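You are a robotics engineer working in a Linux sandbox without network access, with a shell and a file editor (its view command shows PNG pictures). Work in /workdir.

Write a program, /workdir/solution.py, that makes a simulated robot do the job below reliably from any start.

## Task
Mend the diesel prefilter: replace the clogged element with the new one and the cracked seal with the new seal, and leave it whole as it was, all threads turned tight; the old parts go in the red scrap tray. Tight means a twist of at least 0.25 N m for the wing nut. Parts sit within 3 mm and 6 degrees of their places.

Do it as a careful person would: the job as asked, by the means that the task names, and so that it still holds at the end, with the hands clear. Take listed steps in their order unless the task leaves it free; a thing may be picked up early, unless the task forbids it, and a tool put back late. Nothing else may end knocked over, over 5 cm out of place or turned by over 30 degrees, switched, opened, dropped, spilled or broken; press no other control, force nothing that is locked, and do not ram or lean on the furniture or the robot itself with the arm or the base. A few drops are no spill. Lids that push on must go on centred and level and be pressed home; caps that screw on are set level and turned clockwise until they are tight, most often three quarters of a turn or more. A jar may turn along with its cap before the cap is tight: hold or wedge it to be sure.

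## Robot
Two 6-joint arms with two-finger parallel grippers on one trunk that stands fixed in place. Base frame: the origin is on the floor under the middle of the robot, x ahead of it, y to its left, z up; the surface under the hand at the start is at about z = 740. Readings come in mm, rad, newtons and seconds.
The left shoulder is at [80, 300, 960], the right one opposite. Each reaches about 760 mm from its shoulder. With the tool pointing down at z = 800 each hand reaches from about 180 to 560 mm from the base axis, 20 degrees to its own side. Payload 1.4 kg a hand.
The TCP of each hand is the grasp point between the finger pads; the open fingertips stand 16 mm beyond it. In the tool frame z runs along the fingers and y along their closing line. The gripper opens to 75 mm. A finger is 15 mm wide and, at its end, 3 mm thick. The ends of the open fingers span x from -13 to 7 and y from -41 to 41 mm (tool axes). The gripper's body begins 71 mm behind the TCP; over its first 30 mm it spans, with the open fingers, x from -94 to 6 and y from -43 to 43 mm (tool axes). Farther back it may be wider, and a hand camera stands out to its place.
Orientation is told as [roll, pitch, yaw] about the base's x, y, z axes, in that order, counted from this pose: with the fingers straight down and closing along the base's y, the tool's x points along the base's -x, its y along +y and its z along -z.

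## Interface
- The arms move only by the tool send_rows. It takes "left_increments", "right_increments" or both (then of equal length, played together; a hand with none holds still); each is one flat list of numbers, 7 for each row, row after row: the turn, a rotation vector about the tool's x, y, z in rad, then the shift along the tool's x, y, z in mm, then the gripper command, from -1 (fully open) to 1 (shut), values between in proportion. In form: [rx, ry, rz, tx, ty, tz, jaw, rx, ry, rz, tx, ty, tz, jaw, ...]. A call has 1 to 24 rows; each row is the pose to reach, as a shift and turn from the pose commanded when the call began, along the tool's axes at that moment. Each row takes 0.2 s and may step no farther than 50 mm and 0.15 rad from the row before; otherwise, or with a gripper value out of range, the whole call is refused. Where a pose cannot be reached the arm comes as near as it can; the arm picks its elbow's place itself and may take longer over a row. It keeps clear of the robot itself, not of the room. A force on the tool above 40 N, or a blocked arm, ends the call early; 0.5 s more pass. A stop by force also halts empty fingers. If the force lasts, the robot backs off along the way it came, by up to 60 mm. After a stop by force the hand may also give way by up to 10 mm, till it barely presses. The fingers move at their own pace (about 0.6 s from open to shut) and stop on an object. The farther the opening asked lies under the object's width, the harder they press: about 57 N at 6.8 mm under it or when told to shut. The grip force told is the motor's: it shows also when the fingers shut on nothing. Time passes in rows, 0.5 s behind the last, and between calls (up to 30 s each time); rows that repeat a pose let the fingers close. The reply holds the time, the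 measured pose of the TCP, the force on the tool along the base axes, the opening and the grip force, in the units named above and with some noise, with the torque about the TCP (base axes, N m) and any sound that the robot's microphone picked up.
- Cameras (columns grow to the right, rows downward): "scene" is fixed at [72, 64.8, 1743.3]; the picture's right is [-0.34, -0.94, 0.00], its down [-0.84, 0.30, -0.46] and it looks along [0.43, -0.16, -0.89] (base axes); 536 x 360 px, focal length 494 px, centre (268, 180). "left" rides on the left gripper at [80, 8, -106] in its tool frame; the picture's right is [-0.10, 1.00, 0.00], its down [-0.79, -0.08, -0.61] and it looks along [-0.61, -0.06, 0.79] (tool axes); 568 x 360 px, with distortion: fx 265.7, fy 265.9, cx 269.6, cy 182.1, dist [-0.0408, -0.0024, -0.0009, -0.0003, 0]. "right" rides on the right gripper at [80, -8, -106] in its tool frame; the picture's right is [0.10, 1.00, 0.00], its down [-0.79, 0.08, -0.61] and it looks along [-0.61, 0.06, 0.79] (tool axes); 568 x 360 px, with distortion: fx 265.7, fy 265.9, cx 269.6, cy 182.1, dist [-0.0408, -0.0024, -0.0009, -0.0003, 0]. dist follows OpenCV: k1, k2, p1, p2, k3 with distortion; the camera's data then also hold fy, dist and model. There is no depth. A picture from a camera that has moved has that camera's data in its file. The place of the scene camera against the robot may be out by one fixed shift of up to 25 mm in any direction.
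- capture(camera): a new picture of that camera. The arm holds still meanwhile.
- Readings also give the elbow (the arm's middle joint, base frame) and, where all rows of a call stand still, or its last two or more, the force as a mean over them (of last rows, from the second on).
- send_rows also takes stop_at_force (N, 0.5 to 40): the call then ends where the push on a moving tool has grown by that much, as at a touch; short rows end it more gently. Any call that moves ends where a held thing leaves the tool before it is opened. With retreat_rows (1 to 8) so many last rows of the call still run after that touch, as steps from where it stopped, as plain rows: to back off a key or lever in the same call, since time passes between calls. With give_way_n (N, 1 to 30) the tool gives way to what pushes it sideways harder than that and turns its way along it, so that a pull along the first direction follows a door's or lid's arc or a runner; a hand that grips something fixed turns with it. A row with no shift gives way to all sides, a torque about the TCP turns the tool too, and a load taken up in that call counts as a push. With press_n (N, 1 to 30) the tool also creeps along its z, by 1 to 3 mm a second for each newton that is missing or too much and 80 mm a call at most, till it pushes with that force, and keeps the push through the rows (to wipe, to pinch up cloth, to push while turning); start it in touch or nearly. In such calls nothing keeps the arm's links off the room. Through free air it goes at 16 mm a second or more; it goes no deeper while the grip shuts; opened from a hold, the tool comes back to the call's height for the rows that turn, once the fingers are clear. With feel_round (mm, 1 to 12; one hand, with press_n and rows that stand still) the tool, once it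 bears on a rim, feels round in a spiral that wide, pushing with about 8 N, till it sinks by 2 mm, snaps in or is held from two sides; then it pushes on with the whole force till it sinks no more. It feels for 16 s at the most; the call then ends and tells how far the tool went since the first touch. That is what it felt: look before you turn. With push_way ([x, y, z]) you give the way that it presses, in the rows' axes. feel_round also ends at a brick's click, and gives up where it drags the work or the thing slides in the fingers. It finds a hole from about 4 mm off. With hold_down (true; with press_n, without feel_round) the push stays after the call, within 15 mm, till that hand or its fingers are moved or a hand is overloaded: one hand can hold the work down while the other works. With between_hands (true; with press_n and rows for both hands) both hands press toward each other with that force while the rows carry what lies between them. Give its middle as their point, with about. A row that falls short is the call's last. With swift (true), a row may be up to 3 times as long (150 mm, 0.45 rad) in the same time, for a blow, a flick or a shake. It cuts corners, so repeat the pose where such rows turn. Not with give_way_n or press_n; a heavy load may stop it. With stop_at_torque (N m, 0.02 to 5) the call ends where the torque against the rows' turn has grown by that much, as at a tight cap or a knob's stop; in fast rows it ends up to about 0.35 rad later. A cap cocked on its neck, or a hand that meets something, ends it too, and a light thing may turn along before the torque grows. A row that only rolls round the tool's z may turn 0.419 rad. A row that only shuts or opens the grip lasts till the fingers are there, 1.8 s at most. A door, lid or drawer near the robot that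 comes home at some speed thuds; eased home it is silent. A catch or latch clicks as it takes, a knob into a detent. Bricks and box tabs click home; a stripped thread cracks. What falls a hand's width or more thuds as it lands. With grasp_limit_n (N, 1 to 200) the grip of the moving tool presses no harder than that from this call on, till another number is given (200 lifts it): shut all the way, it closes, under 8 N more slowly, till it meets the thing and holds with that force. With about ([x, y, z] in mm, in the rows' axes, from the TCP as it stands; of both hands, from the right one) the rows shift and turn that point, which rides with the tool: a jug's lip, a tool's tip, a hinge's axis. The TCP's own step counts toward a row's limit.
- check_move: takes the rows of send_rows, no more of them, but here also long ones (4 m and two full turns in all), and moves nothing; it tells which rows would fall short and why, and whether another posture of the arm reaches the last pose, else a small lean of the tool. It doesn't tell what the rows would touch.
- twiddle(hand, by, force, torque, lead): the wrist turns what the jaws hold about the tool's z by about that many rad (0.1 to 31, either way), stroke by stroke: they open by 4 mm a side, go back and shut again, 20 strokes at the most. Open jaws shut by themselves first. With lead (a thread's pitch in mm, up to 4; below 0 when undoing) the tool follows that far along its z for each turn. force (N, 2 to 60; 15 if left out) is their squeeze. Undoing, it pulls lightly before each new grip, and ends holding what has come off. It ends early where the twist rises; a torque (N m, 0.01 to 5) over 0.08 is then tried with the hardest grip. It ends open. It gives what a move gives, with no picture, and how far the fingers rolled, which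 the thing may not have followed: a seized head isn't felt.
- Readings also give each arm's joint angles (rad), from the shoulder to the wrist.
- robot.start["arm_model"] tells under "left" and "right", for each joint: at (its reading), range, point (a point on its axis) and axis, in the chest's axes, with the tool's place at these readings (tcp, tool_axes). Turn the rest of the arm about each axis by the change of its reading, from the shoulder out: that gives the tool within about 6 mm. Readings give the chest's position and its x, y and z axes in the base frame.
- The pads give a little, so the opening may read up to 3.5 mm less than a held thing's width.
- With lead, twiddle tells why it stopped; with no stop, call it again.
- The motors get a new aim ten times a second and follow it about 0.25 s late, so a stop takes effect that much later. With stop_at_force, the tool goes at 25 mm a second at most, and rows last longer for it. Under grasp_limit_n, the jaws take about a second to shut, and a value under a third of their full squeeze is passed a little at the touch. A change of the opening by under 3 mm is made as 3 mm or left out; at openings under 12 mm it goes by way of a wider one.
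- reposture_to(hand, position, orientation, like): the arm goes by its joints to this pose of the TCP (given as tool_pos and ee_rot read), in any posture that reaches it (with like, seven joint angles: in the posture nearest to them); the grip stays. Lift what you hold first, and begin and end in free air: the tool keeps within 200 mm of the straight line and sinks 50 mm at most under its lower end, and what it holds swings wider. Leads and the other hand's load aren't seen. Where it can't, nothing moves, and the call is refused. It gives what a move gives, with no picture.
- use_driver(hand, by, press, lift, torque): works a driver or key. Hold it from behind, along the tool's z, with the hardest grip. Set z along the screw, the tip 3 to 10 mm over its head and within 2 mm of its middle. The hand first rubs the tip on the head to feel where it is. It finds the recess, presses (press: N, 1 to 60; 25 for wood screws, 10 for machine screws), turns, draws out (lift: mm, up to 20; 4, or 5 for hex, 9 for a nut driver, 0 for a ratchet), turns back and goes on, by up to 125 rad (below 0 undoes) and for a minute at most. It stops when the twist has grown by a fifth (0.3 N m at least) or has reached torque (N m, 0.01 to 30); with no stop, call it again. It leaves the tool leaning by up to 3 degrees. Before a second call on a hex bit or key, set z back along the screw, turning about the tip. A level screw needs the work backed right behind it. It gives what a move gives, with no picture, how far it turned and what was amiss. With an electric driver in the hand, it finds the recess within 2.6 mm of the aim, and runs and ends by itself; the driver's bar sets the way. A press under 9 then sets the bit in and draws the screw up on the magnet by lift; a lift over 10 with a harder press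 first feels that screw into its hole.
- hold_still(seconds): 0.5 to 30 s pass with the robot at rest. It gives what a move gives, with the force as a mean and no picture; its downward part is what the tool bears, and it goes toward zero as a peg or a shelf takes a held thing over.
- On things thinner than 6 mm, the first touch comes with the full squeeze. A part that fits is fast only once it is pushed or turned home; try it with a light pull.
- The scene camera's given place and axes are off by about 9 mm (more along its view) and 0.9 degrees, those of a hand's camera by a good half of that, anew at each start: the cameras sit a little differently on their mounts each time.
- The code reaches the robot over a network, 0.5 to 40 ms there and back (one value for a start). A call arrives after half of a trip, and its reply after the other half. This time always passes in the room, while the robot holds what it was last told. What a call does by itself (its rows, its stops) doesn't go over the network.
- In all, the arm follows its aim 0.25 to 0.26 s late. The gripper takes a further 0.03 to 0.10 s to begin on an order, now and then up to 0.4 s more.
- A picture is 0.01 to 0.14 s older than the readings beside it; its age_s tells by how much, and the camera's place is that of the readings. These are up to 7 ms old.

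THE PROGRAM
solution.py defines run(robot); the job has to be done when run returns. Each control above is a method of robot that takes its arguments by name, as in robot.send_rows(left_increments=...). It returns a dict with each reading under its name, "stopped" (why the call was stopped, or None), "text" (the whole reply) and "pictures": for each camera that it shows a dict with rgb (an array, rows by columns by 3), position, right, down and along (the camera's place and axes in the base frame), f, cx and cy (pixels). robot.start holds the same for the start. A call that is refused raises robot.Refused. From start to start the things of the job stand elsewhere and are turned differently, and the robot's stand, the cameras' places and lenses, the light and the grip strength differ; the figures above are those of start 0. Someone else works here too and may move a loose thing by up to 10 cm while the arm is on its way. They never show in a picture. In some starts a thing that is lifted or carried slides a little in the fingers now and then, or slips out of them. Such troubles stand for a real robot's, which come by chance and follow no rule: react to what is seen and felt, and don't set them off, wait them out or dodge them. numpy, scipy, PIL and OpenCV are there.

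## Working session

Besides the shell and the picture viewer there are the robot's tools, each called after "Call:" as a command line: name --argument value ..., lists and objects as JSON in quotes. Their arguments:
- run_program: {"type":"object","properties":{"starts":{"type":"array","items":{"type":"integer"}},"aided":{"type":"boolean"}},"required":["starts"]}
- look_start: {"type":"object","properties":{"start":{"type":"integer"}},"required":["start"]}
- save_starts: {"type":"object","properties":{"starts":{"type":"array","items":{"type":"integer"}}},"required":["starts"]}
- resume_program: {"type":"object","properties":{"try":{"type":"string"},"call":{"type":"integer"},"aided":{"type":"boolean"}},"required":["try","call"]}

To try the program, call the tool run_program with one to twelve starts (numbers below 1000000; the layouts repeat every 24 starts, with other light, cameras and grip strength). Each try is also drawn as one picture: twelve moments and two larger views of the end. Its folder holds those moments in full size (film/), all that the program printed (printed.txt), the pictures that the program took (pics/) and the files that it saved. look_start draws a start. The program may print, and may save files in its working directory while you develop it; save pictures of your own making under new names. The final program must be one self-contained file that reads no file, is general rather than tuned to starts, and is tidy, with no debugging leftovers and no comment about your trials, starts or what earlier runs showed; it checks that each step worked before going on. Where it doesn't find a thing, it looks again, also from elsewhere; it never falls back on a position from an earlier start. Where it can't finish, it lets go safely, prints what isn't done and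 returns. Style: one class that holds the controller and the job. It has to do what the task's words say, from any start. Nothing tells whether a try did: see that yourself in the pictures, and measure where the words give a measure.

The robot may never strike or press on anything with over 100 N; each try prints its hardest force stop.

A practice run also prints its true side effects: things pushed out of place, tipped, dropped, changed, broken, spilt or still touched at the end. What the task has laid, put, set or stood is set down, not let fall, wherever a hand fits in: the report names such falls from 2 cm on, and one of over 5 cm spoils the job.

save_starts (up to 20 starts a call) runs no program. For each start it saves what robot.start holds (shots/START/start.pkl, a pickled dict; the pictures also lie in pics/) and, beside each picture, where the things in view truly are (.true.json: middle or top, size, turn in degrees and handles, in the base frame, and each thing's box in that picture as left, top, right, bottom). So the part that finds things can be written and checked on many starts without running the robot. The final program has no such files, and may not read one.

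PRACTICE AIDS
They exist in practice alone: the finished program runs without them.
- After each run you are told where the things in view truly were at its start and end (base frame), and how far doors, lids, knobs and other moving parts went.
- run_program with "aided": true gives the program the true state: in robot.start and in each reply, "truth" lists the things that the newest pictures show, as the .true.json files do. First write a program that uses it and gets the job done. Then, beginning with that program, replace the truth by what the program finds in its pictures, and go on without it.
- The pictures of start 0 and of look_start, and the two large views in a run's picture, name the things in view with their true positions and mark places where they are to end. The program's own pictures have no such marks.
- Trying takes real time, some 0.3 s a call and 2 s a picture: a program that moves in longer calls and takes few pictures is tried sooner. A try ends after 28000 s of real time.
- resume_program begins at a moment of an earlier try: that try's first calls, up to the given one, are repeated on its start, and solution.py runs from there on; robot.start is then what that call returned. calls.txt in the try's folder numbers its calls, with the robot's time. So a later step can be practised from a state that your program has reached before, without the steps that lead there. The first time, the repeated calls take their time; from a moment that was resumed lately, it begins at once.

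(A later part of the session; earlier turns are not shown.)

```bash
cd /workdir; cat src/30_class.py src/40_vision.py
```

```text
# ---------------------------------------------------------------- the arms' errors
# What is estimated for each arm, as slices of one vector, and how well it is known beforehand.

OFFSETS, SAG, PLAY, MOUNT, STAND = (slice(6 * i, 6 * i + 6) for i in range(5))
USUAL_ERRORS = np.zeros(30)
USUAL_ERRORS[PLAY] = np.array([-0.18, -0.02, 0, 0, -0.09, -0.03]) * DEGREE
ERROR_SIZES = np.r_[
    np.full(6, 2.2 * DEGREE),
    np.array([0.01, 0.8, 0.8, 0.8, 0.8, 0.01]) * DEGREE,
    np.array([0.1, 0.05, 0.05, 0.05, 0.08, 0.08]) * DEGREE,
    3.5, 3.5, 7, np.full(3, 0.35 * DEGREE),
    20, 20, 15, 1.2 * DEGREE, 1.2 * DEGREE, 3 * DEGREE]
JOINT_SLACK = np.array([0.06, 0.04, 0.04, 0.06, 0.06, 0.06]) * DEGREE
STIFFNESS = np.array([80, 75, 75, 10, 10, 10]) * 1e3
LAG = np.array([3, 6.5, 5, 4.7, 5, 4]) * 1e-3
DRIFT = np.repeat([3, 0.02], 3)


class PrefilterMender:
    """The controller of both arms, what they see, and the job itself."""

    def __init__(self, robot):
        self.robot = robot
        self.reading = robot.start
        self.arms = [self.build_arm(name) for name in HANDS]
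        self.things, self.surveys, self.last_seen, self.setbacks = {}, [], None, 0
        self.random = np.random.default_rng(0)

    # ------------------------------------------------------------ kinematics

    def build_arm(self, name):
        """An arm's link lengths, joint ranges and state, from the model in the first reading."""
        model, used = self.reading["arm_model"][name], [0, 1, 3, 4, 5, 6]
        chest = np.array(self.reading["chest position"])
        points, axes = np.array(model["point"])[used] + chest, np.array(model["axis"])[used]
        tool = frame(Rotation.from_matrix(np.transpose(model["tool_axes"])).as_rotvec(),
                     model["tcp"] + chest)
        shoulder = np.r_[points[0, :2], points[1, 2]]
        wrist = points[5] + axes[5] * ((points[4] - points[5]) @ axes[5])
        arm = SimpleNamespace(
            name=name, side=np.sign(shoulder[1]), shoulder=shoulder,
            links=np.linalg.norm(np.diff([shoulder, *points[1:4], wrist], axis=0), axis=1),
            wrist=carry(np.linalg.inv(tool), wrist)[0], limits=None,
            errors=USUAL_ERRORS.copy(), doubt=np.diag(ERROR_SIZES ** 2),
            sightings=[], finger_sightings=[], play=np.zeros(6), slack=np.zeros(6), trimmed=np.zeros(6),
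            gain=np.ones(3, np.float32), width=OPEN, at_home=False, load=None, grip=None, hold=None)
        joints = self.inverse(arm, tool)[0]
        own_axes = gap(tool, self.forward(arm, joints + 0.1 * np.eye(6)))[:, 3:] @ tool[:3, :3].T
        sense = np.sign((own_axes * axes).sum(1))
        room = np.array(model["range"])[used].T - np.array(model["at"])[used]
        arm.limits = np.sort(joints + sense * room, axis=0)
        arm.aim = self.read_pose(arm)
        arm.joints = arm.goal = self.inverse(arm, arm.aim)[0]
        picture = self.reading["pictures"][name]
        axes = np.c_[picture["right"], picture["down"], picture["along"]]
        camera = frame(Rotation.from_matrix(axes).as_rotvec(), picture["position"])
        arm.mount = np.linalg.inv(arm.aim) @ camera
        return arm

    def read(self, arm, what):
        return np.array(self.reading[f"{arm.name}_{what}"], float)

    def opening(self, arm):
        return float(self.read(arm, "opening"))

    def read_pose(self, arm):
        turn = Rotation.from_euler("xyz", self.read(arm, "ee_rot")).as_rotvec()
        return frame(turn, self.read(arm, "tool_pos")) @ turned(Y, np.pi)

    @staticmethod
    def forward(arm, joints):
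        """The tool's pose at these joint angles, for a faultless arm."""
        pitches = np.cumsum(joints[..., 1:4], -1)
        out = arm.links[0] + np.sin(pitches) @ arm.links[1:]
        up = np.cos(pitches) @ arm.links[1:]
        return (frame(np.multiply.outer(joints[..., 0], Z), arm.shoulder)
                @ frame(np.multiply.outer(pitches[..., 2], Y), np.stack([out, 0 * out, up], -1))
                @ turned(X, joints[..., 4]) @ turned(Z, joints[..., 5]) @ shifted(-arm.wrist))

    @staticmethod
    def inverse(arm, pose):
        """Joint angles for a pose, and the angle left to the nearest limit (negative: no reach)."""
        wrist = carry(pose, arm.wrist)[..., 0, :] - arm.shoulder
        swing = bearing(wrist)
        local = turned(Z, -swing) @ pose
        pitch = np.arctan2(local[..., 0, 2], local[..., 2, 2]) % (2 * np.pi)
        inset, upper, fore, hand = arm.links
        out = np.hypot(wrist[..., 0], wrist[..., 1]) - inset - hand * np.sin(pitch)
        up = wrist[..., 2] - hand * np.cos(pitch)
        stretch = (out ** 2 + up ** 2 - upper ** 2 - fore ** 2) / (2 * upper * fore)
        elbow = np.arccos(np.clip(stretch, -1, 1))
        lift = np.arctan2(out, up) - np.arctan2(fore * np.sin(elbow), upper + fore * np.cos(elbow))
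        joints = np.stack([swing, lift, elbow, pitch - lift - elbow,
                           -np.arcsin(np.clip(local[..., 1, 2], -1, 1)),
                           np.arctan2(local[..., 1, 0], local[..., 1, 1])], -1)
        if arm.limits is None:
            return joints, None
        room = np.minimum(joints - arm.limits[0], arm.limits[1] - joints).min(-1)
        return joints, np.minimum(room, elbow - 0.3)

    @staticmethod
    def joint_errors(errors, joints, play):
        """How far the joints truly stand from their readings: offset, sag and play."""
        upper, fore, hand = np.moveaxis(np.sin(np.cumsum(joints[..., 1:4], -1)), -1, 0)
        weight = np.stack([0 * hand, 0.55 * upper + 0.4 * fore + 0.1 * hand, fore + 0.3 * hand,
                           hand, np.sin(joints[..., 4]), 0 * hand], -1)
        return errors[OFFSETS] + errors[SAG] * weight + errors[PLAY] * play

    @staticmethod
    def stand(arm, errors):
        return shifted(arm.shoulder) @ step(errors[STAND]) @ shifted(-arm.shoulder)

    def true_pose(self, arm, errors, joints, play):
        true_joints = joints + self.joint_errors(errors, joints, play)
        return self.stand(arm, errors) @ self.forward(arm, true_joints)

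    def tool(self, arm):
        """Where the tool truly is."""
        return self.true_pose(arm, arm.errors, arm.joints + arm.slack, arm.play)

    def solve(self, arm, pose):
        """The joint readings at which the tool truly has this pose, and the room to the limits."""
        true_joints, room = self.inverse(arm, np.linalg.inv(self.stand(arm, arm.errors)) @ pose)
        joints = true_joints
        for _ in range(2):
            joints = true_joints - self.joint_errors(arm.errors, joints, arm.play)
        joints = joints - arm.slack
        spare = np.minimum(joints - arm.limits[0], arm.limits[1] - joints).min(-1)
        return joints, np.minimum(np.minimum(spare, joints[..., 2] - 0.3), room)

    # ------------------------------------------------------------ moving

    def note(self, reply):
        """Take in a reply's readings."""
        self.reading = reply
        for arm in self.arms:
            joints = self.inverse(arm, self.read_pose(arm))[0]
            self.track(arm, joints)

    @staticmethod
    def track(arm, joints):
        """Follow on which side each joint's play is taken up."""
        moved = joints - arm.joints
        arm.play = np.clip(arm.play + moved / 0.004, -1, 1)
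        arm.slack = arm.slack * np.exp(-np.abs(moved).max() / 0.5)
        arm.joints = joints

    def send(self, arm, path, widths=None, **options):
        """Play a path of joint angles, one row each. Returns why it was stopped, or None.

        Each joint's aim runs ahead by as much as friction makes the joint trail it.
        """
        path = np.atleast_2d(path)
        widths = np.broadcast_to(arm.width if widths is None else widths, len(path))
        ahead, aims = np.zeros(6), []
        for before, joints in zip(np.vstack([arm.goal, path]), path):
            ahead = np.clip(ahead + (joints - before) / 0.003, -1, 1)
            aims.append(joints + LAG * ahead)
        poses = self.forward(arm, np.array(aims))
        if np.allclose(path, arm.goal, atol=1e-7):
            poses[:] = arm.aim
        for first in range(0, len(poses), 24):
            part = slice(first, first + 24)
            rows = gap(arm.aim, poses[part])
            rows = np.c_[rows[:, 3:], rows[:, :3], np.clip(1 - 2 * widths[part] / OPEN, -1, 1)]
            self.reading = self.robot.send_rows(
                **{f"{arm.name}_increments": rows.round(7).ravel().tolist()}, **options)
            arm.aim, arm.goal, arm.width = poses[part][-1], path[part][-1], widths[part][-1]
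            stopped = self.reading["stopped"]
            if "out of reach" in self.reading["text"]:
                stopped = stopped or "out of reach"
            if stopped:
                self.take_over(arm, self.reading)
            else:
                if np.abs(path[part] - arm.joints).max() > 0.05:
                    miss = self.inverse(arm, self.read_pose(arm))[0] - arm.goal
                    for joints in path[part]:
                        self.track(arm, joints + miss)
                self.note(self.reading)
            if arm.load and ("left the tool" in (stopped or "") or self.opening(arm) < 2.5):
                name, arm.load, self.last_seen = arm.load, None, (self.tool(arm) @ arm.hold)[:3, 3]
                raise Setback(f"the {name} has slipped out of the fingers")
            if stopped:
                return stopped
        return None

    def take_over(self, arm, reply):
        """Go on from where a stopped call has left the arm."""
        self.note(reply)
        arm.aim, arm.goal, arm.trimmed = self.read_pose(arm), arm.joints, np.zeros(6)

    def trim(self, arm):
        """Put most of what the hand is off its path down to drift, as far as drift can go."""
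        miss = gap(self.forward(arm, arm.goal), self.read_pose(arm))
        size = np.linalg.norm(miss / DRIFT)
        total = arm.trimmed + miss * size ** 2 / (1 + size ** 2)
        self.retrim(arm, total / max(1, np.linalg.norm(total / DRIFT) / 2.3))

    @staticmethod
    def retrim(arm, total):
        arm.aim, arm.trimmed, arm.goal = arm.aim @ step(total - arm.trimmed), total, arm.joints

    def goal_tool(self, arm):
        """Where the tool would truly be if it followed its path exactly."""
        return self.true_pose(arm, arm.errors, arm.goal + arm.slack, arm.play)

    def paced(self, arm, corners, pace, turn=0.115):
        """Rows along a path of joint angles, none longer than the pace."""
        corners = np.vstack([arm.goal, corners])
        fine = np.vstack([corners[:1]] + [np.linspace(a, b, 13)[1:]
                                          for a, b in zip(corners, corners[1:])])
        poses = self.forward(arm, fine)
        steps = np.linalg.norm(gap(poses[:-1], poses[1:]).reshape(-1, 2, 3), axis=2)
        return self.rows_by_time(fine, (steps / (pace, turn)).max(1))

    @staticmethod
    def rows_by_time(path, durations):
        time = np.r_[0, np.cumsum(durations + 1e-9)]
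        moments = np.linspace(0, time[-1], int(np.ceil(time[-1])) + 1)[1:]
        return np.transpose([np.interp(moments, time, column) for column in path.T])

    def glide(self, arm, goal, pace=20.0, rest=0, **options):
        """Move the tool in a straight line."""
        start = self.goal_tool(arm)
        poses = start @ step(np.outer(np.linspace(0, 1, 9)[1:], gap(start, goal)))
        path = self.paced(arm, self.solve(arm, poses)[0], pace)
        return self.send(arm, np.vstack([path] + [path[-1:]] * rest), **options)

    def settle(self, arm, goal, aside, point=(0, 0, 0), height=3.5, tries=6):
        """Nudge the arm until a point on the tool is no farther aside of its goal than this.

        The last millimetres are made with the wrist, whose friction counts least.
        """
        for attempt in range(tries + 1):
            self.trim(arm)
            tool = self.tool(arm)
            miss = (carry(goal, point) - carry(tool, point))[0]
            near = abs(miss[2]) < height and np.linalg.norm(gap(tool, goal)[3:]) < 0.025
            if near and np.hypot(*miss[:2]) < aside:
                return True
            if attempt == tries:
                return False
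            joints = self.solve(arm, goal)[0]
            if near and np.hypot(*miss[:2]) < 3.5:
                bends = 0.01 * np.eye(6)[3:5]
                bent = self.true_pose(arm, arm.errors, arm.joints + arm.slack + bends, arm.play)
                ways = carry(bent, point)[:, 0] - carry(tool, point)
                joints = arm.joints + np.linalg.solve(ways[:, :2].T, miss[:2]) @ bends
            self.send(arm, self.paced(arm, joints, 20))

    def bearing_down(self, arm, pose, force):
        """The joints' aim at which the soft arm, held at this pose, pushes straight down."""
        joints = self.solve(arm, pose)[0]
        rise = (self.forward(arm, joints + 1e-4 * np.eye(6)) - self.forward(arm, joints))[:, 2, 3]
        return joints - force * rise / 1e-4 / STIFFNESS

    def jaws(self, arm, width, rows=2, **options):
        """Open or shut the fingers where the hand stands. Returns the opening reached."""
        self.send(arm, np.tile(arm.goal, (rows, 1)), width, **options)
        return self.opening(arm)

    # ------------------------------------------------------------ seeing

    def look(self, arm):
        """A picture of this arm's camera, its colours set by the wood of the bench."""
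        picture = self.robot.capture(camera=arm.name)["pictures"][arm.name]
        image = cv2.GaussianBlur(np.asarray(picture["rgb"], np.float32), (0, 0), 0.6)
        red, blue = self.tints(image)
        wood = (red > 0.12) & (red < 0.5) & (blue < -0.2) & (blue > -0.7) & (image[..., 0] > 60)
        if wood.mean() > 0.05:
            arm.gain = np.float32([163, 125, 86]) / np.median(image[wood], axis=0)
        image = image * arm.gain
        red, blue = self.tints(image)
        view = SimpleNamespace(arm=arm, lens=picture, colours=None, opening=self.opening(arm),
                               image=np.dstack([image, 25 * red - 50 * blue]),
                               joints=arm.joints, play=arm.play, slack=arm.slack)
        view.clear = self.clear_of_fingers(view)
        return view

    @staticmethod
    def tints(image):
        logs = np.log(image[..., :3] + 10)
        return logs[..., 0] - logs[..., 1], logs[..., 2] - logs[..., 1]

    def colours(self, view):
        """For each colour and pixel: 1 where it is that colour, -1 where not, 0 where unknown."""
        if view.colours is None:
            red, blue = self.tints(view.image)
            light = view.image[..., :3].mean(2)
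            grey = (0.24 - np.hypot(red - 0.02, blue + 0.02)) / 0.06
            wood = np.minimum((1 - np.hypot((red - 0.29) / 0.2, (blue + 0.38) / 0.2)) / 0.25,
                              (light - 55) / 15)
            maps = np.clip([
                wood, grey, np.minimum(grey, (light - 125) / 25),
                np.minimum(grey, (30 - np.abs(light - 55)) / 12), (36 - view.image[..., 0]) / 10,
                np.minimum(red - 0.58, blue + 0.38) / 0.1,
                np.minimum((blue - 0.25) / 0.1, (light - 42) / 10),
                np.minimum(-0.15 - red, -0.15 - blue) / 0.1,
                (-0.62 - blue) / 0.08, (-0.43 - blue) / 0.06], -1, 1)
            maps = np.array([cv2.GaussianBlur(layer, (0, 0), 1.0) for layer in maps])
            view.colours = np.pad(maps * view.clear, ((0, 0), (1, 1), (1, 1)))
        return view.colours

    def view_tool(self, view):
        return self.true_pose(view.arm, view.arm.errors, view.joints + view.slack, view.play)

    def camera(self, view):
        return self.view_tool(view) @ view.arm.mount @ step(view.arm.errors[MOUNT])

    @staticmethod
    def project(view, points):
        """Pixels of points given in the camera's axes."""
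        lens = view.lens
        depth = np.maximum(points[..., 2], 0.6 * np.hypot(points[..., 0], points[..., 1]) + 1e-6)
        x, y = points[..., 0] / depth, points[..., 1] / depth
        k1, k2, p1, p2, k3 = lens["dist"]
        square = x * x + y * y
        scale = 1 + square * (k1 + square * (k2 + square * k3))
        column = lens["f"] * (x * scale + 2 * p1 * x * y + p2 * (square + 2 * x * x))
        row = lens["fy"] * (y * scale + 2 * p2 * x * y + p1 * (square + 2 * y * y))
        return np.stack([column + lens["cx"] - 0.5, row + lens["cy"] - 0.5], -1)

    def clear_of_fingers(self, view):
        """The pixels that the gripper leaves free."""
        to_camera = np.linalg.inv(view.arm.mount @ step(view.arm.errors[MOUNT]))
        finger = np.r_[[(7, 31, -73), (7, 25, -55)], FINGER_OUTLINE, [(-90, 2, -71)]]
        outlines = [(finger + Y * view.opening / 2) * (1, side, 1) for side in (1, -1)]
        outlines.append([(7, -62, -69), (7, 62, -69), (7, 62, -130), (7, -62, -130)])
        covered = np.zeros(view.image.shape[:2], np.uint8)
        for outline in outlines:
            pixels = self.project(view, carry(to_camera, outline))
            cv2.fillPoly(covered, [np.round(pixels).astype(np.int32)], 1)
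        covered[[0, -1]] = covered[:, [0, -1]] = 1
        return cv2.dilate(covered, np.ones((7, 7), np.uint8)) == 0

    def in_sight(self, view, points, but=()):
        """Which points the camera sees past the fingers and past the known things."""
        camera = self.camera(view)
        pixels = self.project(view, carry(np.linalg.inv(camera), points))
        pixels = np.clip(np.round(pixels), 0, np.array(view.clear.shape[::-1]) - 1).astype(int)
        held = {view.arm.load: self.view_tool(view) @ view.arm.hold} if view.arm.load else {}
        in_tool = np.abs(carry(np.linalg.inv(self.view_tool(view)), points))
        between_fingers = (in_tool < (35, view.opening / 2 + 1, 35)).all(1) & (view.opening > 22)
        clear = view.clear[pixels[:, 1], pixels[:, 0]] | between_fingers
        return clear & ~self.hidden(camera[:3, 3], points, but, held)

    def hidden(self, eye, points, but=(), held=()):
        """Which points the known things hide from the eye."""
        hidden = np.zeros(len(points), bool)
        for name, pose in {**self.things, **dict(held)}.items():
            if name not in but:
                local = carry(np.linalg.inv(pose), np.r_[points, [eye]])
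                for solid in SHAPES[name].cylinders:
                    hidden |= behind(local[:-1], local[-1], solid, 1.5) & ~self.touches(local[:-1], solid)
                    hidden |= behind(local[:-1], local[-1], solid, -0.7)
        return hidden

    @staticmethod
    def touches(points, solid):
        x, y, radius, foot, top = solid
        return ((np.hypot(points[:, 0] - x, points[:, 1] - y) < radius + 2)
                & (points[:, 2] > foot - 2) & (points[:, 2] < top + 2))

    def visible_edges(self, view, name, pose):
        """A thing's edges that this view can show, in the thing's axes."""
        eye = carry(np.linalg.inv(pose), self.camera(view)[:3, 3])[0]
        edges = SHAPES[name].edges(eye)
        seen = self.in_sight(view, carry(pose, edges[:, :3]), but=[name])
        for solid in SHAPES[name].cylinders:
            seen &= ~behind(edges[:, :3], eye, solid, -0.7)
        return edges[seen]

    def trace(self, view, relative, edges, reach):
        """Search across each edge. Returns the pixels found, their normals, and which count."""
        pixels = self.project(view, carry(relative, edges[:, :3]))
        along = unit(self.project(view, carry(relative, edges[:, :3] + 0.1 * edges[:, 3:6]))
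                     - pixels)
        normals = along[:, ::-1] * (-1, 1)
        offsets = np.arange(-reach - 1, reach + 1.01, 0.25)
        across = pixels[:, None] + offsets[:, None] * normals[:, None]
        profile = sum(cv2.remap(view.image, np.float32(across + k * along[:, None]), None,
                                cv2.INTER_LINEAR, borderMode=cv2.BORDER_REPLICATE)
                      for k in (-1, 0, 1)) / 3
        slope, offsets = (profile[:, 6:] - profile[:, :-6]) / 1.5, offsets[3:-3]
        strength = np.where(edges[:, 6:].any(1)[:, None], (slope * edges[:, None, 6:]).sum(2),
                            np.linalg.norm(slope, axis=2) / np.sqrt(3))
        before, at, after = strength[:, :-2], strength[:, 1:-1], strength[:, 2:]
        merit = at * (at >= before) * (at >= after) * np.exp(-0.5 * (offsets[1:-1] / reach) ** 2)
        best = np.arange(len(edges)), merit.argmax(1)
        fine = (before - after)[best] / (2 * (before - 2 * at + after)[best] - 1e-9)
        found = offsets[1:-1][best[1]] + 0.25 * np.clip(fine, -1, 1)
        return pixels + found[:, None] * normals, normals, merit[best] > 3

    def align(self, view, edges_of, expected, doubt, start, reaches=(5, 3, 2, 1.5)):
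        """Fit a pose to the edges in the view, given where it is expected and how surely.

        Returns the pose, the share and number of edges that match, and what the picture
        alone tells: an information matrix and its pull away from the fitted pose.
        """
        pose, prior, to_camera = start, np.linalg.inv(doubt), np.linalg.inv(self.camera(view))
        for reach in reaches:
            edges, relative = edges_of(pose), to_camera @ pose
            if len(edges) < 6:
                return SimpleNamespace(pose=start, share=0, count=0)
            pixels, normals, found = self.trace(view, relative, edges, reach)
            trials = relative @ step(np.r_[np.zeros((1, 6)), 1e-4 * np.eye(6)])
            misses = ((self.project(view, carry(trials, edges[:, :3])) - pixels) * normals).sum(2)
            miss, slope = misses[0], (misses[1:] - misses[0]).T / 1e-4
            change, back = np.zeros(6), gap(pose, expected)
            for scale in np.geomspace(reach, reach / 4, 6):
                weighted = slope.T * 1.5 * found / (1 + ((miss + slope @ change) / scale) ** 2)
                change = np.linalg.solve(weighted @ slope + prior, prior @ back - weighted @ miss)
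            pose, miss = pose @ step(change), miss + slope @ change
        matched = found & (np.abs(miss) < 0.9)
        return SimpleNamespace(pose=pose, share=matched.mean(), count=matched.sum(),
                               information=weighted @ slope, pull=-weighted @ miss)

    def likeness(self, view, patches, poses):
        """How well the colours in the view suit each pose, from -1 to 1."""
        total = np.zeros(len(poses))
        for first in range(0, len(poses), 4000):
            relative = np.linalg.inv(self.camera(view)) @ poses[first:first + 4000]
            points = carry(relative, patches[:, :3])
            normals = patches[:, 3:6] @ np.swapaxes(relative[:, :3, :3], 1, 2)
            maps = self.colours(view)
            pixels = np.clip(self.project(view, points) + 1.5, 0,
                             np.array(maps.shape[:0:-1]) - 1).astype(int)
            slant = (normals * unit(points)).sum(2)
            weights = patches[:, 7] * np.where(patches[:, 8] == BESIDE, abs(slant) < 0.27, slant <= 0)
            values = maps[patches[:, 6].astype(int), pixels[..., 1], pixels[..., 0]]
            total[first:first + 4000] = (values * weights).sum(1) / np.abs(weights).sum(1)
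        return total

    def home_in(self, view, patches, pose, doubt):
        """The pose near this one that suits the colours best, by narrowing random trials."""
        mean, cloud, prior = np.zeros(6), doubt, np.linalg.inv(doubt)
        for _ in range(7):
            trials = mean + self.random.normal(size=(600, 6)) @ np.linalg.cholesky(cloud).T
            trials[0] = mean
            merit = (self.likeness(view, patches, pose @ step(trials))
                     - 0.004 * ((trials @ prior) * trials).sum(1))
            best = trials[np.argsort(-merit)[:30]]
            mean, cloud = best[:10].mean(0), np.cov(best.T) + 0.002 * doubt
        return pose @ step(mean)

    # ------------------------------------------------------------ calibrating

    def sight_fingers(self, view):
        """Measure from the open fingers how the camera sits on the hand."""
        arm, tool, edges = view.arm, self.view_tool(view), finger_edges(view.opening)
        swings = gap(np.eye(4), arm.mount @ step(np.diag(ERROR_SIZES[MOUNT]))
                     @ np.linalg.inv(arm.mount))
        starts = [(0, 0, 0)] if arm.finger_sightings else product((-1.2, 0, 1.2), repeat=3)
        fits = [self.align(view, lambda _: edges, tool, swings.T @ swings,
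                           tool @ step(np.array(start) @ swings[:3]), (12, 7, 4, 2, 1.5))
                for start in starts]
        fit = max(fits, key=lambda fit: fit.share)
        if fit.share > 0.7:
            arm.finger_sightings.append(self.sighting(view, fit, spread(0.1, 0.001)))
            self.calibrate(arm)
            view.clear = self.clear_of_fingers(view)

    def sighting(self, view, fit, slack):
        """What a fit tells about the arm: a pose seen from the camera, and its weight."""
        doubt = np.linalg.inv(fit.information + np.linalg.inv(spread(30, 0.3)))
        seen = np.linalg.inv(self.camera(view)) @ fit.pose
        return SimpleNamespace(joints=view.joints, play=view.play, seen=seen,
                               bias=doubt @ fit.pull,
                               weight=np.linalg.inv(np.linalg.cholesky(doubt + slack)))

    def head_miss(self, arm, errors, joints, play, seen):
        """How far from its place the head appears with these errors."""
        camera = self.true_pose(arm, errors, joints, play) @ arm.mount @ step(errors[MOUNT])
        return gap(self.things["head"], camera @ seen)

    def calibrate(self, arm):
        """Estimate the arm's errors from all sightings of the head and of the fingers."""
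        def stacked(sightings, field):
            return np.array([getattr(sighting, field) for sighting in sightings])

        def misses(errors):
            rows = [gap(np.eye(4), arm.mount @ step(errors[MOUNT]) @ sighting.seen)
                    for sighting in arm.finger_sightings]
            if arm.sightings:
                rows += list(self.head_miss(arm, errors, *(
                    stacked(arm.sightings, field) for field in ("joints", "play", "seen"))))
            return np.einsum("nij,nj->ni", weights, rows + biases)

        everything = arm.finger_sightings + arm.sightings
        weights, biases = stacked(everything, "weight"), stacked(everything, "bias")
        for attempt in range(3):
            miss = misses(arm.errors)
            trust = np.repeat(1 / (1 + (miss ** 2).sum(1) / 20 * (attempt > 0)), 6)
            slope = np.transpose([(misses(arm.errors + 1e-3 * nudge) - miss).ravel() / 1e-3
                                  for nudge in np.diag(ERROR_SIZES)])
            doubt = np.linalg.inv(slope.T @ (slope * trust[:, None]) + np.eye(30))
            pull = slope.T @ (trust * miss.ravel()) + (arm.errors - USUAL_ERRORS) / ERROR_SIZES
            arm.errors = arm.errors - ERROR_SIZES * (doubt @ pull)
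        arm.doubt = doubt * np.outer(ERROR_SIZES, ERROR_SIZES)

    def sight_head(self, view, stack=("head",), start=None):
        """Fix the camera's place by the filter's head, and by parts that sit centred on it."""
        arm, head = view.arm, self.things["head"]

        def edges_of(pose):
            known = dict(self.things)
            moved = pose @ np.linalg.inv(head)
            self.things = {name: moved @ place for name, place in known.items()}
            edges = [self.visible_edges(view, name, self.things[name])
                     + SEATS.get(name, 0) * np.eye(10)[2] for name in stack]
            self.things = known
            return np.concatenate(edges)

        seen = np.linalg.inv(self.camera(view)) @ head
        joints = view.joints + view.slack
        by_errors = np.transpose([self.head_miss(arm, arm.errors + nudge, joints, view.play, seen)
                                  for nudge in 1e-5 * np.eye(30)]) / 1e-5
        by_slack = self.head_miss(arm, arm.errors, joints + np.diag(JOINT_SLACK), view.play, seen).T
        doubt = by_errors @ arm.doubt @ by_errors.T + 6 * by_slack @ by_slack.T + spread(0.3, 0.001)
        if start is None:
            patches = np.concatenate([SHAPES[name].patches + SEATS.get(name, 0) * np.eye(9)[2]
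                                      for name in stack])
            vague = np.trace(doubt[:3, :3]) > 4 ** 2
            start = self.home_in(view, patches, head, doubt) if vague else head
        fit = self.align(view, edges_of, head, doubt, start, (7, 5, 3, 2, 1.5))
        if fit.share < 0.6 or fit.count < 45:
            return False
        sighting = self.sighting(view, fit, by_slack @ by_slack.T)
        arm.sightings.append(sighting)
        self.calibrate(arm)
        miss = self.head_miss(arm, arm.errors, view.joints, view.play, sighting.seen)
        miss = sighting.weight.T @ sighting.weight @ (miss + sighting.bias)
        view.slack = -JOINT_SLACK * (by_slack.T @ miss)
        if view.joints is arm.joints:
            arm.slack = view.slack
        return True

    def seat(self, name):
        return self.things["head"] @ shifted(SEATS[name] * Z)
```

```bash
cd /workdir; cat src/45_find.py src/50_plan.py
```

```text
    # ------------------------------------------------------------ finding

    def recognise(self, view, name, pose, doubt, start=None):
        """Fit a thing that is expected near a pose, first by its colours and then by its edges.

        Its apparent size gives its distance only to a percent or two, so that counts less.
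        """
        patches = SHAPES[name].patches
        if start is None:
            start = self.home_in(view, patches, pose, doubt)
        ray = np.r_[0.015 * (np.linalg.inv(pose) @ self.camera(view))[:3, 3], 0, 0, 0]
        apparent = doubt + np.outer(ray, ray)
        fit = self.align(view, lambda pose: self.visible_edges(view, name, pose), pose, apparent, start)
        fit.likeness = self.likeness(view, patches, fit.pose[None])[0]
        change = gap(pose, fit.pose)
        pull = np.linalg.solve(apparent, change)
        fit.pose = pose @ step(doubt @ pull)
        fit.merit = fit.likeness / 2 + fit.share * fit.count / (fit.count + 8) - 0.004 * change @ pull
        fit.sure = fit.likeness > 0.25 and fit.share > 0.6 and fit.count > 30
        return fit

    @staticmethod
    def best(fits):
        return max(fits, key=lambda fit: fit.merit, default=None)

    def search(self, view, name):
        """Fits of a thing at the places on the bench where the view has its colours."""
        shape, to_camera = SHAPES[name], np.linalg.inv(self.camera(view))
        unlike = np.uint8(self.colours(view)[shape.colour] < 0.2)
        away = cv2.distanceTransform(unlike, cv2.DIST_L2, 3) / view.lens["f"]
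        places = grid(np.arange(150, 800, shape.stride), np.arange(-620, 620, shape.stride), [BENCH])
        if "leaflet" in self.things and name != "leaflet":
            x, y, _ = carry(np.linalg.inv(self.things["leaflet"] @ LEAFLET_FACE), places).T
            places = places[(x < -10) | (np.abs(y) > 220 + x)]
        fits = []
        for rest in shape.rests:
            middle = carry(rest, shape.middle)[0]
            points = carry(to_camera, places + middle * Z)
            pixels = (self.project(view, points) + 1.5).astype(int)
            inside = ((pixels > 0) & (pixels < np.array(away.shape[::-1]) - 1)).all(1)
            near = away[tuple(pixels[inside].T[::-1])] * points[inside, 2] < shape.hollow
            period = shape.symmetry if abs(rest[2, 2]) > 0.99 else 2 * np.pi
            yaws = np.arange(0, period + 1e-9, shape.yaw_stride)
            poses = (shifted(places[inside][near])[:, None] @ turned(Z, yaws)
                     @ shifted(middle * (-1, -1, 0)) @ rest).reshape(-1, 4, 4)
            merit = self.likeness(view, shape.patches, poses)
            for _ in range(4):
                if not len(merit) or merit.max() < 0.15:
                    break
                pose = poses[merit.argmax()]
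                merit[np.linalg.norm(poses[:, :3, 3] - pose[:3, 3], axis=1) < 5 * shape.stride] = -1
                doubt = spread((8, 8, 3), (0.015, 0.015, 0.2 if period else 0.001), pose)
                if not view.arm.sightings:
                    doubt = spread(8, (0.05, 0.05, 0.1))
                fits.append(self.recognise(view, name, pose, doubt))
        return [fit for fit in fits if fit.sure]

    def spot(self, views, name):
        """Search whole views for a thing, and note its place. Returns whether it was found."""
        fit = self.best([fit for view in views for fit in self.search(view, name)])
        if fit:
            self.things[name] = fit.pose
        return fit is not None

    def measure(self, view, name):
        """Measure a thing afresh, close to where it was last seen. Returns whether it is there."""
        pose, shape = self.things[name], SHAPES[name]
        yaw = 0.1 if shape.symmetry or abs(pose[2, 2]) < 0.9 else 0.001
        ring = name in RINGS
        fit = self.recognise(view, name, pose, spread((6, 6, 6 if ring else 2), (0.01, 0.01, yaw), pose))
        if name in GRIPS and fit.share < 0.85:
            askew = self.recognise(view, name, pose, spread(8, (0.25, 0.25, yaw), pose))
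            fit = askew if askew.merit > fit.merit + 0.12 else fit
        if fit.sure:
            self.things[name] = fit.pose
        return fit.sure

    def ring_on_spigot(self, view, name, way, tilt, rise):
        """Fit a ring that leans this way on the spigot: the more it leans, the farther aside it lies."""
        pose = shifted(self.seat(name)[:3, 3]) @ turned(Z, way) @ frame(tilt * Y, (30 * tilt ** 2 - 3 * tilt, 0, rise))
        fit = self.recognise(view, name, pose, spread((0.7 + 3 * tilt, 0.7 + 3 * tilt, 2.5),
                                                      (0.06 + tilt / 8, 0.06 + tilt / 8, 0.001)))
        core = carry(np.linalg.inv(self.things["head"]) @ fit.pose, circle(SEAL_RADIUS, 3, 24))
        fit.merit -= 0.2 * lean(fit.pose) + 0.08 * max(0, -distance(SHAPES["head"], core).min())
        return fit

    def measure_on_stud(self, view, name):
        """Measure a part that has the stud through it. Returns whether it is there."""
        seat = self.seat(name)
        if name in RINGS:
            fit = self.best(self.ring_on_spigot(view, name, *trial) for trial in [
                *product([0], [0], [0, 5, 10]), *product(SPINS[::3], [0.25, 0.5], [8])])
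            fit = self.ring_on_spigot(view, name, bearing(fit.pose[:3, 2]), lean(fit.pose),
                                      np.clip((fit.pose - seat)[2, 3], 0, 11))
        elif name == "nut":
            doubt = spread((0.8, 0.8, 4), (0.015, 0.015, 0.25))
            fit = self.best(self.recognise(view, name, seat @ frame(yaw * Z, 4 * Z), doubt)
                            for yaw in SPINS[:12:2])
        else:
            doubt = spread((0.8, 0.8, 2), (0.01, 0.01, 0.001))
            fit = self.best(self.recognise(view, name, pose, doubt, pose)
                            for pose in seat @ shifted(np.outer(range(0, 21, 4), Z)))
        there = fit.share > 0.55 and fit.count > 12 and fit.likeness > 0.05
        if not there and name not in RINGS:
            doubt = spread((4, 4, 5), (0.15, 0.15, 0.25))
            fit = self.best(self.recognise(view, name, seat @ frame(yaw * Z, 12 * Z), doubt)
                            for yaw in SPINS[:12:2])
            there = fit.sure
        if there:
            self.things[name] = fit.pose
        return there

    def measure_rest(self, view):
        """Find the wooden rest by its edges, and so tell whether the new seal lies on it."""
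        def at_height(height):
            ray = (seal - self.camera(view))[:3, 3]
            return shifted(ray * (BENCH + height - seal[2, 3]) / ray[2]) @ seal

        seal = self.things["new seal"]
        poses = shifted(at_height(12)[:3, 3] - 12 * Z) @ turned(Z, np.arange(0, np.pi, 0.15))
        if "rest" in self.things:
            poses = np.r_[poses, shifted(grid(*[range(-18, 19, 6)] * 2, [0])) @ self.things["rest"]]
        doubt = spread((3, 3, 0.5), (0.005, 0.005, 0.08))
        fit = max((self.recognise(view, "rest", pose, doubt, pose) for pose in poses),
                  key=lambda fit: fit.count)
        if fit.share > 0.6 and fit.count > 25:
            self.things["rest"] = fit.pose
        on_rest = "rest" in self.things and np.linalg.norm(self.middle("rest") - seal[:3, 3]) < 35
        if lean(seal) < 0.1 and abs(seal[2, 3] - BENCH - 12 * on_rest) < 7:
            self.things["new seal"] = at_height(12 * on_rest)

    def middle(self, name):
        return carry(self.things[name], SHAPES[name].middle)[0]

    def fallen(self, name):
        return bool(lean(self.things[name]) > 0.4) and name not in RINGS

    def on_stud(self, name):
        return np.hypot(*(self.middle(name) - self.things["head"][:3, 3])[:2]) < 20

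    def review(self, view, but=()):
        """Check that the loose things in view still lie where they did. Returns whether all do."""
        unmoved = True
        for name in list(self.things):
            if name in ("head", "rest", *but) or self.on_stud(name):
                continue
            pose, patches = self.things[name], SHAPES[name].patches
            if self.in_sight(view, carry(pose, patches[:, :3]), but=[name]).mean() < 0.85:
                continue
            near = self.home_in(view, patches, pose, spread(5, 0.02))
            if self.likeness(view, patches, near[None])[0] < 0.2 and self.spot([view], name):
                unmoved &= np.linalg.norm(gap(pose, self.things[name])[:3]) < 12
        return unmoved

    def look_at(self, point, name=None, distance=140, side=0.0):
        """A picture of a point from a free place, by the arm that has the better one."""
        turns, tilts = grid(np.arange(-4, 5) * 0.4, [-0.3, -0.05, 0.2, 0.45, 0.7]).T
        choices = []
        for arm, farther in product(self.fit_arms(), (0, 60)):
            poses = (tool_pose(point, bearing(point - arm.shoulder) + turns, tilts)
                     @ shifted(-(distance + farther) * Z))
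            cost = self.strain(arm, poses[:, None], OPEN, margin=20)
            cost += (turns - side) ** 2 + 4 * (tilts - 0.2) ** 2 + farther / 60 + 1.5 * arm.at_home
            around_it = point + circle(25, 0, 8)
            for index in np.flatnonzero(np.isfinite(cost)):
                eye = (poses[index] @ arm.mount)[:3, 3]
                cost[index] += 8 * self.hidden(eye, around_it, but=[name]).mean()
            choices.append((cost.min(), arm, poses[cost.argmin()]))
        cost, arm, pose = min(choices, key=lambda choice: choice[0])
        if not np.isfinite(cost):
            raise Setback("no camera can be brought over the place")
        self.travel(arm, pose, OPEN)
        return self.look_round(arm)

    def look_round(self, arm):
        """A picture with the hand at rest, tied to the filter's head if that is near."""
        self.jaws(arm, arm.width, 1)
        view = self.look(arm)
        if np.hypot(*(self.tool(arm) - self.things["head"])[:2, 3]) < 120:
            self.sight_head(view)
        return view

    def confirm(self, name):
        """Take a close look at a thing, from one side after another. Returns whether it is there."""
        for side in (0, 1.2, -1.2):
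            view = self.look_at(self.middle(name), name, side=side)
            if self.on_stud(name):
                if self.measure_on_stud(view, name):
                    return True
            elif self.measure(view, name):
                if name == "new seal":
                    self.measure_rest(view)
                self.review(view, but=[name])
                return True
            else:
                self.spot([view], name)
        self.last_seen = self.middle(name)
        del self.things[name]
        return False

    def locate(self, name):
        """Find a thing: where it was last seen, else on the stud, else anywhere on the bench."""
        if name in self.things and self.confirm(name):
            return
        if name in SEATS and np.hypot(*(self.last_seen - self.things["head"][:3, 3])[:2]) < 40:
            view = self.look_at(carry(self.seat(name), SHAPES[name].middle)[0], name)
            if self.measure_on_stud(view, name) or self.spot([view], name) and self.confirm(name):
                return
        places = grid([270, 480], [-400, -140, 140, 400], [BENCH])
        places = places[np.argsort(np.linalg.norm(places - self.last_seen, axis=1))]
        for side, place in [*product([0], places), *product([1.2, -1.2], places[:3])]:
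            with suppress(Setback):
                if self.spot([self.look_at(place, None, 230, side)], name) and self.confirm(name):
                    return
        raise Setback(f"the {name} is nowhere to be seen")

    # ------------------------------------------------------------ planning

    def clearance(self, arm, joints, balls, but=(), worth=1.0):
        """For each set of joint angles: how far balls on the tool stay from everything known."""
        centres, radii = balls[:, :3], balls[:, 3]
        points = carry(self.true_pose(arm, arm.errors, joints + arm.slack, arm.play), centres)
        x, y, z = np.moveaxis(carry(self.forward(arm, joints), centres), -1, 0)
        from_body = np.min([np.hypot(np.maximum(x - BEAM_FRONT, 0), np.maximum(z - BEAM_TOP, 0)) - 20,
                            np.hypot(x - arm.shoulder[0], y - arm.shoulder[1]) - 68, x - MAST,
                            arm.side * y + OTHER_ARM], axis=0)
        free = np.minimum(points[..., 2] - BENCH - radii, 3 * (from_body - radii) / worth)
        for name, pose in self.things.items():
            if name not in but:
                low, high = SHAPES[name].bounds
                local = (points - pose[:3, 3]) @ pose[:3, :3]
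                beyond = np.maximum(low - local, local - high).max(-1) - radii
                near = beyond * worth < np.minimum((free * worth).min(1, keepdims=True), 80)
                apart = distance(SHAPES[name], local[near]) - np.broadcast_to(radii, near.shape)[near]
                free[near] = np.minimum(free[near], apart)
        return (free * worth).min(1)

    def strain(self, arm, ways, width, but=(), margin=2.0):
        """The cost of each way (a row of tool poses): infinite if out of reach or blocked.

        At work on a part the fingertips are placed most exactly, so their room is worth more.
        """
        joints, room = self.solve(arm, ways)
        room, cost, balls = room.min(1), np.full(len(ways), np.inf), gripper_balls(width)
        worth = np.interp(balls[:, 2], (-55, -14, 12), (1, 2, 5)) if but else 1.0
        for chunk in np.array_split(np.flatnonzero(room > 0.06), len(ways) // 200 + 1):
            if len(chunk):
                free = self.clearance(arm, joints[chunk].reshape(-1, 6), balls, but, worth)
                free = free.reshape(len(chunk), -1).min(1) - margin
                cost[chunk] = np.where(free > 0, 20 / (np.abs(free) + 2) + 0.2 / room[chunk], np.inf)
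        return cost + self.whim(len(cost))

    def whim(self, count=None):
        """A random cost that grows with each setback, so that a retry goes another way."""
        return self.setbacks * self.random.random(count)

    def within_reach(self, arm, poses):
        """The pose(s), leaning outward by as little as the arm needs to get there."""
        pivots = shifted(poses[..., :3, 3])
        axes = np.cross(unit((poses[..., :3, 3] - arm.shoulder) * (1, 1, 0)), Z)
        leaning = pivots @ turned(axes, np.arange(0, 0.5, 0.01)) @ np.linalg.inv(pivots) @ poses
        least = np.minimum(self.solve(arm, leaning)[1], 0.05).argmax(0)
        return np.take_along_axis(leaning, np.asarray(least)[None, ..., None, None], 0)[0]

    def way_out(self, places, tools):
        """Tool poses from a part's place upward, till the part is free of the stud or the bench."""
        over_stud = np.linalg.norm((places - self.things["head"])[..., :2, 3], axis=-1) < 20
        lift = np.where(over_stud, BENCH + STUD_TOP + 14 - places[..., 2, 3], 45)
        return shifted(np.multiply.outer(np.multiply.outer(lift, [0, 0.15, 0.4, 0.7, 1]), Z)) @ tools[..., None, :, :]

    def best_stance(self, arm, name, tool, width, places, costs):
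        """The cheapest of these places for a part, with the tool so on it, and its cost."""
        tools = places @ tool
        costs = costs + 3 * np.maximum(np.abs(tools[:, 2, 1]) - abs(tool[2, 1]), 0)
        best = np.inf, None
        for chunk in np.array_split(np.argsort(costs), len(costs) // 100 + 1):
            if costs[chunk[0]] + 1 < best[0]:
                cost = costs[chunk] + self.strain(arm, self.way_out(places[chunk], tools[chunk]), width, [name])
                if cost.min() < best[0]:
                    best = cost.min(), places[chunk[cost.argmin()]]
        return best

    def spins(self, name, grip):
        """The poses that all mean the same place of a part, and their costs with this grip.

        A ring is best taken where it is highest, and upright only where it lies on something.
        """
        spins = SPINS if name != "nut" else SPINS[[0, 12] + grip.righting * [1, 11, 13, 23]]
        poses = self.things[name] @ turned(Z, spins)
        if name not in RINGS:
            return poses, np.zeros(len(poses))
        under = carry(poses, grid([1 - SEAL_RADIUS], [-9, 9], [-4]))
        height = under[..., 2].mean(1)
        free = np.min([under[..., 2].ravel() - BENCH] + [
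            distance(SHAPES[other], carry(np.linalg.inv(pose), under.reshape(-1, 3)))
            for other, pose in self.things.items() if other != name], axis=0)
        backed = (free.reshape(-1, 2) < 0).all(1)
        return poses, np.where(backed == grip.backed, (height.max() - height) / 2, np.inf)

    def plan(self, name, places, costs):
        """The arm, grip and spin with which a part is best brought to one of these places."""
        best = SimpleNamespace(cost=np.inf)
        grips = [grip for grip in GRIPS[name] if self.fallen(name) or not grip.righting]
        for grip, arm in product(grips, self.fit_arms()):
            cost = grip.cost + arm.at_home + self.whim()
            if cost < best.cost:
                taking, start = self.best_stance(arm, name, grip.tool, grip.gape, *self.spins(name, grip))
                cost += taking
            if cost < best.cost:
                cost += self.best_stance(arm, name, grip.tool, grip.gape, places, costs)[0]
            if cost < best.cost:
                best = SimpleNamespace(cost=cost, arm=arm, grip=grip, start=start)
        return best if np.isfinite(best.cost) else None

    @staticmethod
    def stances(name, points, costs, tilts=(0,)):
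        """The poses of a part put down on these points, at each spin and tilt, and their costs."""
        shape, tipped = SHAPES[name], turned(Y, np.array(tilts))
        lowest = carry(tipped, shape.shell)[..., 2].min(1, keepdims=True)
        tipped = shifted(carry(tipped, shape.middle)[:, 0] * (-1, -1, 0) - lowest * Z) @ tipped
        poses = shifted(points)[:, None, None] @ turned(Z, SPINS)[:, None] @ tipped
        costs = np.reshape(costs, (-1, 1, 1)) + 4 * np.abs(tilts)
        return poses.reshape(-1, 4, 4), np.broadcast_to(costs, poses.shape[:3]).ravel()

    def nearest_arm(self, point):
        return min(self.fit_arms(), key=lambda arm: np.hypot(*(point - arm.shoulder)[:2]))

    def parking(self, name, source, onward):
        """Free places on the bench between two points, with room for a hand, and their costs."""
        points = grid(np.arange(240, 600, 15), np.arange(-480, 481, 15), [BENCH])
        cost = (np.linalg.norm(points - source, axis=1) + np.linalg.norm(points - onward, axis=1)) / 300
        cost += (np.maximum(300 - points[:, 0], 0) / 40) ** 2
        for end in (source, onward):
            out = np.linalg.norm((points - self.nearest_arm(end).shoulder)[:, :2], axis=1)
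            cost += (np.maximum(np.abs(out - 360) - 80, 0) / 25) ** 2
        radius, _, height = SHAPES[name].bounds[1]
        for other, pose in self.things.items():
            if other != name:
                free = distance(SHAPES[other], carry(np.linalg.inv(pose), points + 5 * Z)) - radius
                wanted = 35 + 0.7 * min(max(height, SHAPES[other].bounds[1][2]), 92)
                cost += np.where(free > 25, (np.maximum(wanted - free, 0) / 25) ** 2, np.inf)
        bare = np.max([self.likeness(view, BARE_BENCH, shifted(points)) for view in self.surveys], axis=0)
        cost += 6 * np.maximum(0.7 - bare, 0)
        chosen = []
        for index in np.argsort(cost)[:150]:
            if len(chosen) < 6 and all(np.linalg.norm(points[index] - points[i]) > 40 for i in chosen):
                chosen.append(index)
        return points[chosen], cost[chosen]

    def tray_places(self, name):
        """Free places in the tray, and their costs."""
        local = grid([-18, 0, 18], [-48, -24, 0, 24, 48], [4])
        points = carry(self.things["tray"], local) * (1, 1, 0) + (BENCH + local) * Z
        cost = np.abs(local[:, 0]) / 60
        if name not in RINGS:
            cost += (48 - np.abs(local[:, 1])) / 30
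        for other in set(GRIPS) & set(self.things) - {name}:
            apart = np.linalg.norm((points - self.middle(other))[:, :2], axis=1)
            cost += np.where(apart > 62, 120 / (apart + 60), np.inf)
        return points, cost

    def destinations(self, name, source, goal, fallen):
        """Where a part may go, best first: its goal, the bench, or the bench without standing it up."""
        if goal == "stud" and not fallen:
            yield goal, self.stances(name, carry(self.things["head"], GATES[name][1] * Z), 0)
        tilts = (0.15, 0.3, 0.45) if name in RINGS else (0,)
        if goal == "tray":
            yield goal, self.stances(name, *self.tray_places(name), tilts + fallen * (1.57, -1.57))
        parking = self.parking(name, source, self.middle("tray" if goal == "tray" else "head"))
        yield "bench", self.stances(name, *parking, tilts)
        for tilt in (0.25, 0.45, 1.57, 1.9):
            yield "bench", self.stances(name, *parking, (tilt, -tilt))

    def raised(self, arm, pose, balls, height):
        """Joint angles from a pose up to where all the balls are this high, drawn in if need be."""
        rise = BENCH + height - (carry(pose, balls[:, :3])[:, 2] - np.maximum(balls[:, 3], 0)).min()
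        inward = unit((arm.shoulder - pose[:3, 3]) * (1, 1, 0))
        path = []
        for up in np.linspace(0, rise, int(max(rise, 0) / 40) + 2)[1:] if rise > 3 else []:
            joints, room = self.solve(arm, shifted(up * Z + np.outer(np.arange(0, 240, 15), inward)) @ pose)
            path.append(np.clip(joints[np.argmax(np.minimum(room, 0.06))],
                                arm.limits[0] + 0.05, arm.limits[1] - 0.05))
        return path

    def route(self, arm, goal, width):
        """Rows of joint angles to a pose, over the top of things and slowly near them."""
        balls = gripper_balls(width)
        if arm.load:
            shell = carry(arm.hold, SHAPES[arm.load].shell)
            balls = np.r_[balls, np.c_[shell, np.zeros(len(shell))]]
        start, end, routes = self.goal_tool(arm), self.solve(arm, goal)[0], []
        between = frame((arm.goal[0] + end[0]) / 2 * Z, arm.shoulder) @ tool_pose([370, 0, 30], 0, 0.2)
        for first, second, *detour in ((0, 0), (110, 110), (190, 110), (110, 190), (190, 190),
                                       (220, 220, self.solve(arm, between)[0])):
            corners = np.array([*self.raised(arm, start, balls, first), *detour,
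                                *self.raised(arm, goal, balls, second)[::-1], end])
            path = np.vstack([arm.goal, self.paced(arm, corners, 7, 0.04)])
            poses = self.true_pose(arm, arm.errors, path, arm.play)
            free = self.clearance(arm, path, balls)
            moves = np.diff(carry(poses, balls[::8, :3]), axis=0)
            lowest = carry(poses, balls[:, :3])[..., 2].min(1) - BENCH
            pace = np.clip(10 + 0.2 * free[1:], 10, np.where(lowest[1:] > 180, 40, 24))
            time = np.maximum(np.linalg.norm(moves, axis=2).max(1) / pace,
                              np.linalg.norm(gap(poses[:-1], poses[1:])[:, 3:], axis=1) / 0.115)
            sideways = np.linalg.norm(moves[..., :2], axis=2).max(1)
            cost = (time @ (1 + (np.maximum(25 - free[1:], 0) / 5) ** 2)
                    + sideways @ (lowest[1:] < 100) / 3)
            if free.min() > min(4, free[0] - 2, free[-1] - 2):
                routes.append((cost, path, time))
        if not routes:
            raise Setback("there is no free way for the hand")
        return self.rows_by_time(*min(routes, key=lambda route: route[0])[1:])

    def travel(self, arm, goal, width=None):
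        """Bring the tool to a pose through free air, with the other arm out of the way."""
        for other in self.arms:
            if other is not arm:
                self.go_home(other)
        width = arm.width if width is None or arm.load else width
        self.follow_route(arm, goal, width)

    def follow_route(self, arm, goal, width):
        self.trim(arm)
        arm.at_home, arm.trimmed = False, np.zeros(6)
        self.insist(self.send(arm, self.route(arm, goal, max(width, self.opening(arm))), width))

    def go_home(self, arm):
        if not arm.at_home:
            home = tool_pose([270, arm.side * 440, BENCH + 260], arm.side * 0.3, 0.2)
            self.follow_route(arm, home, arm.width)
            arm.at_home = True

    @staticmethod
    def insist(stopped):
        if stopped:
            raise Setback(f"a move was stopped: {stopped}")
```

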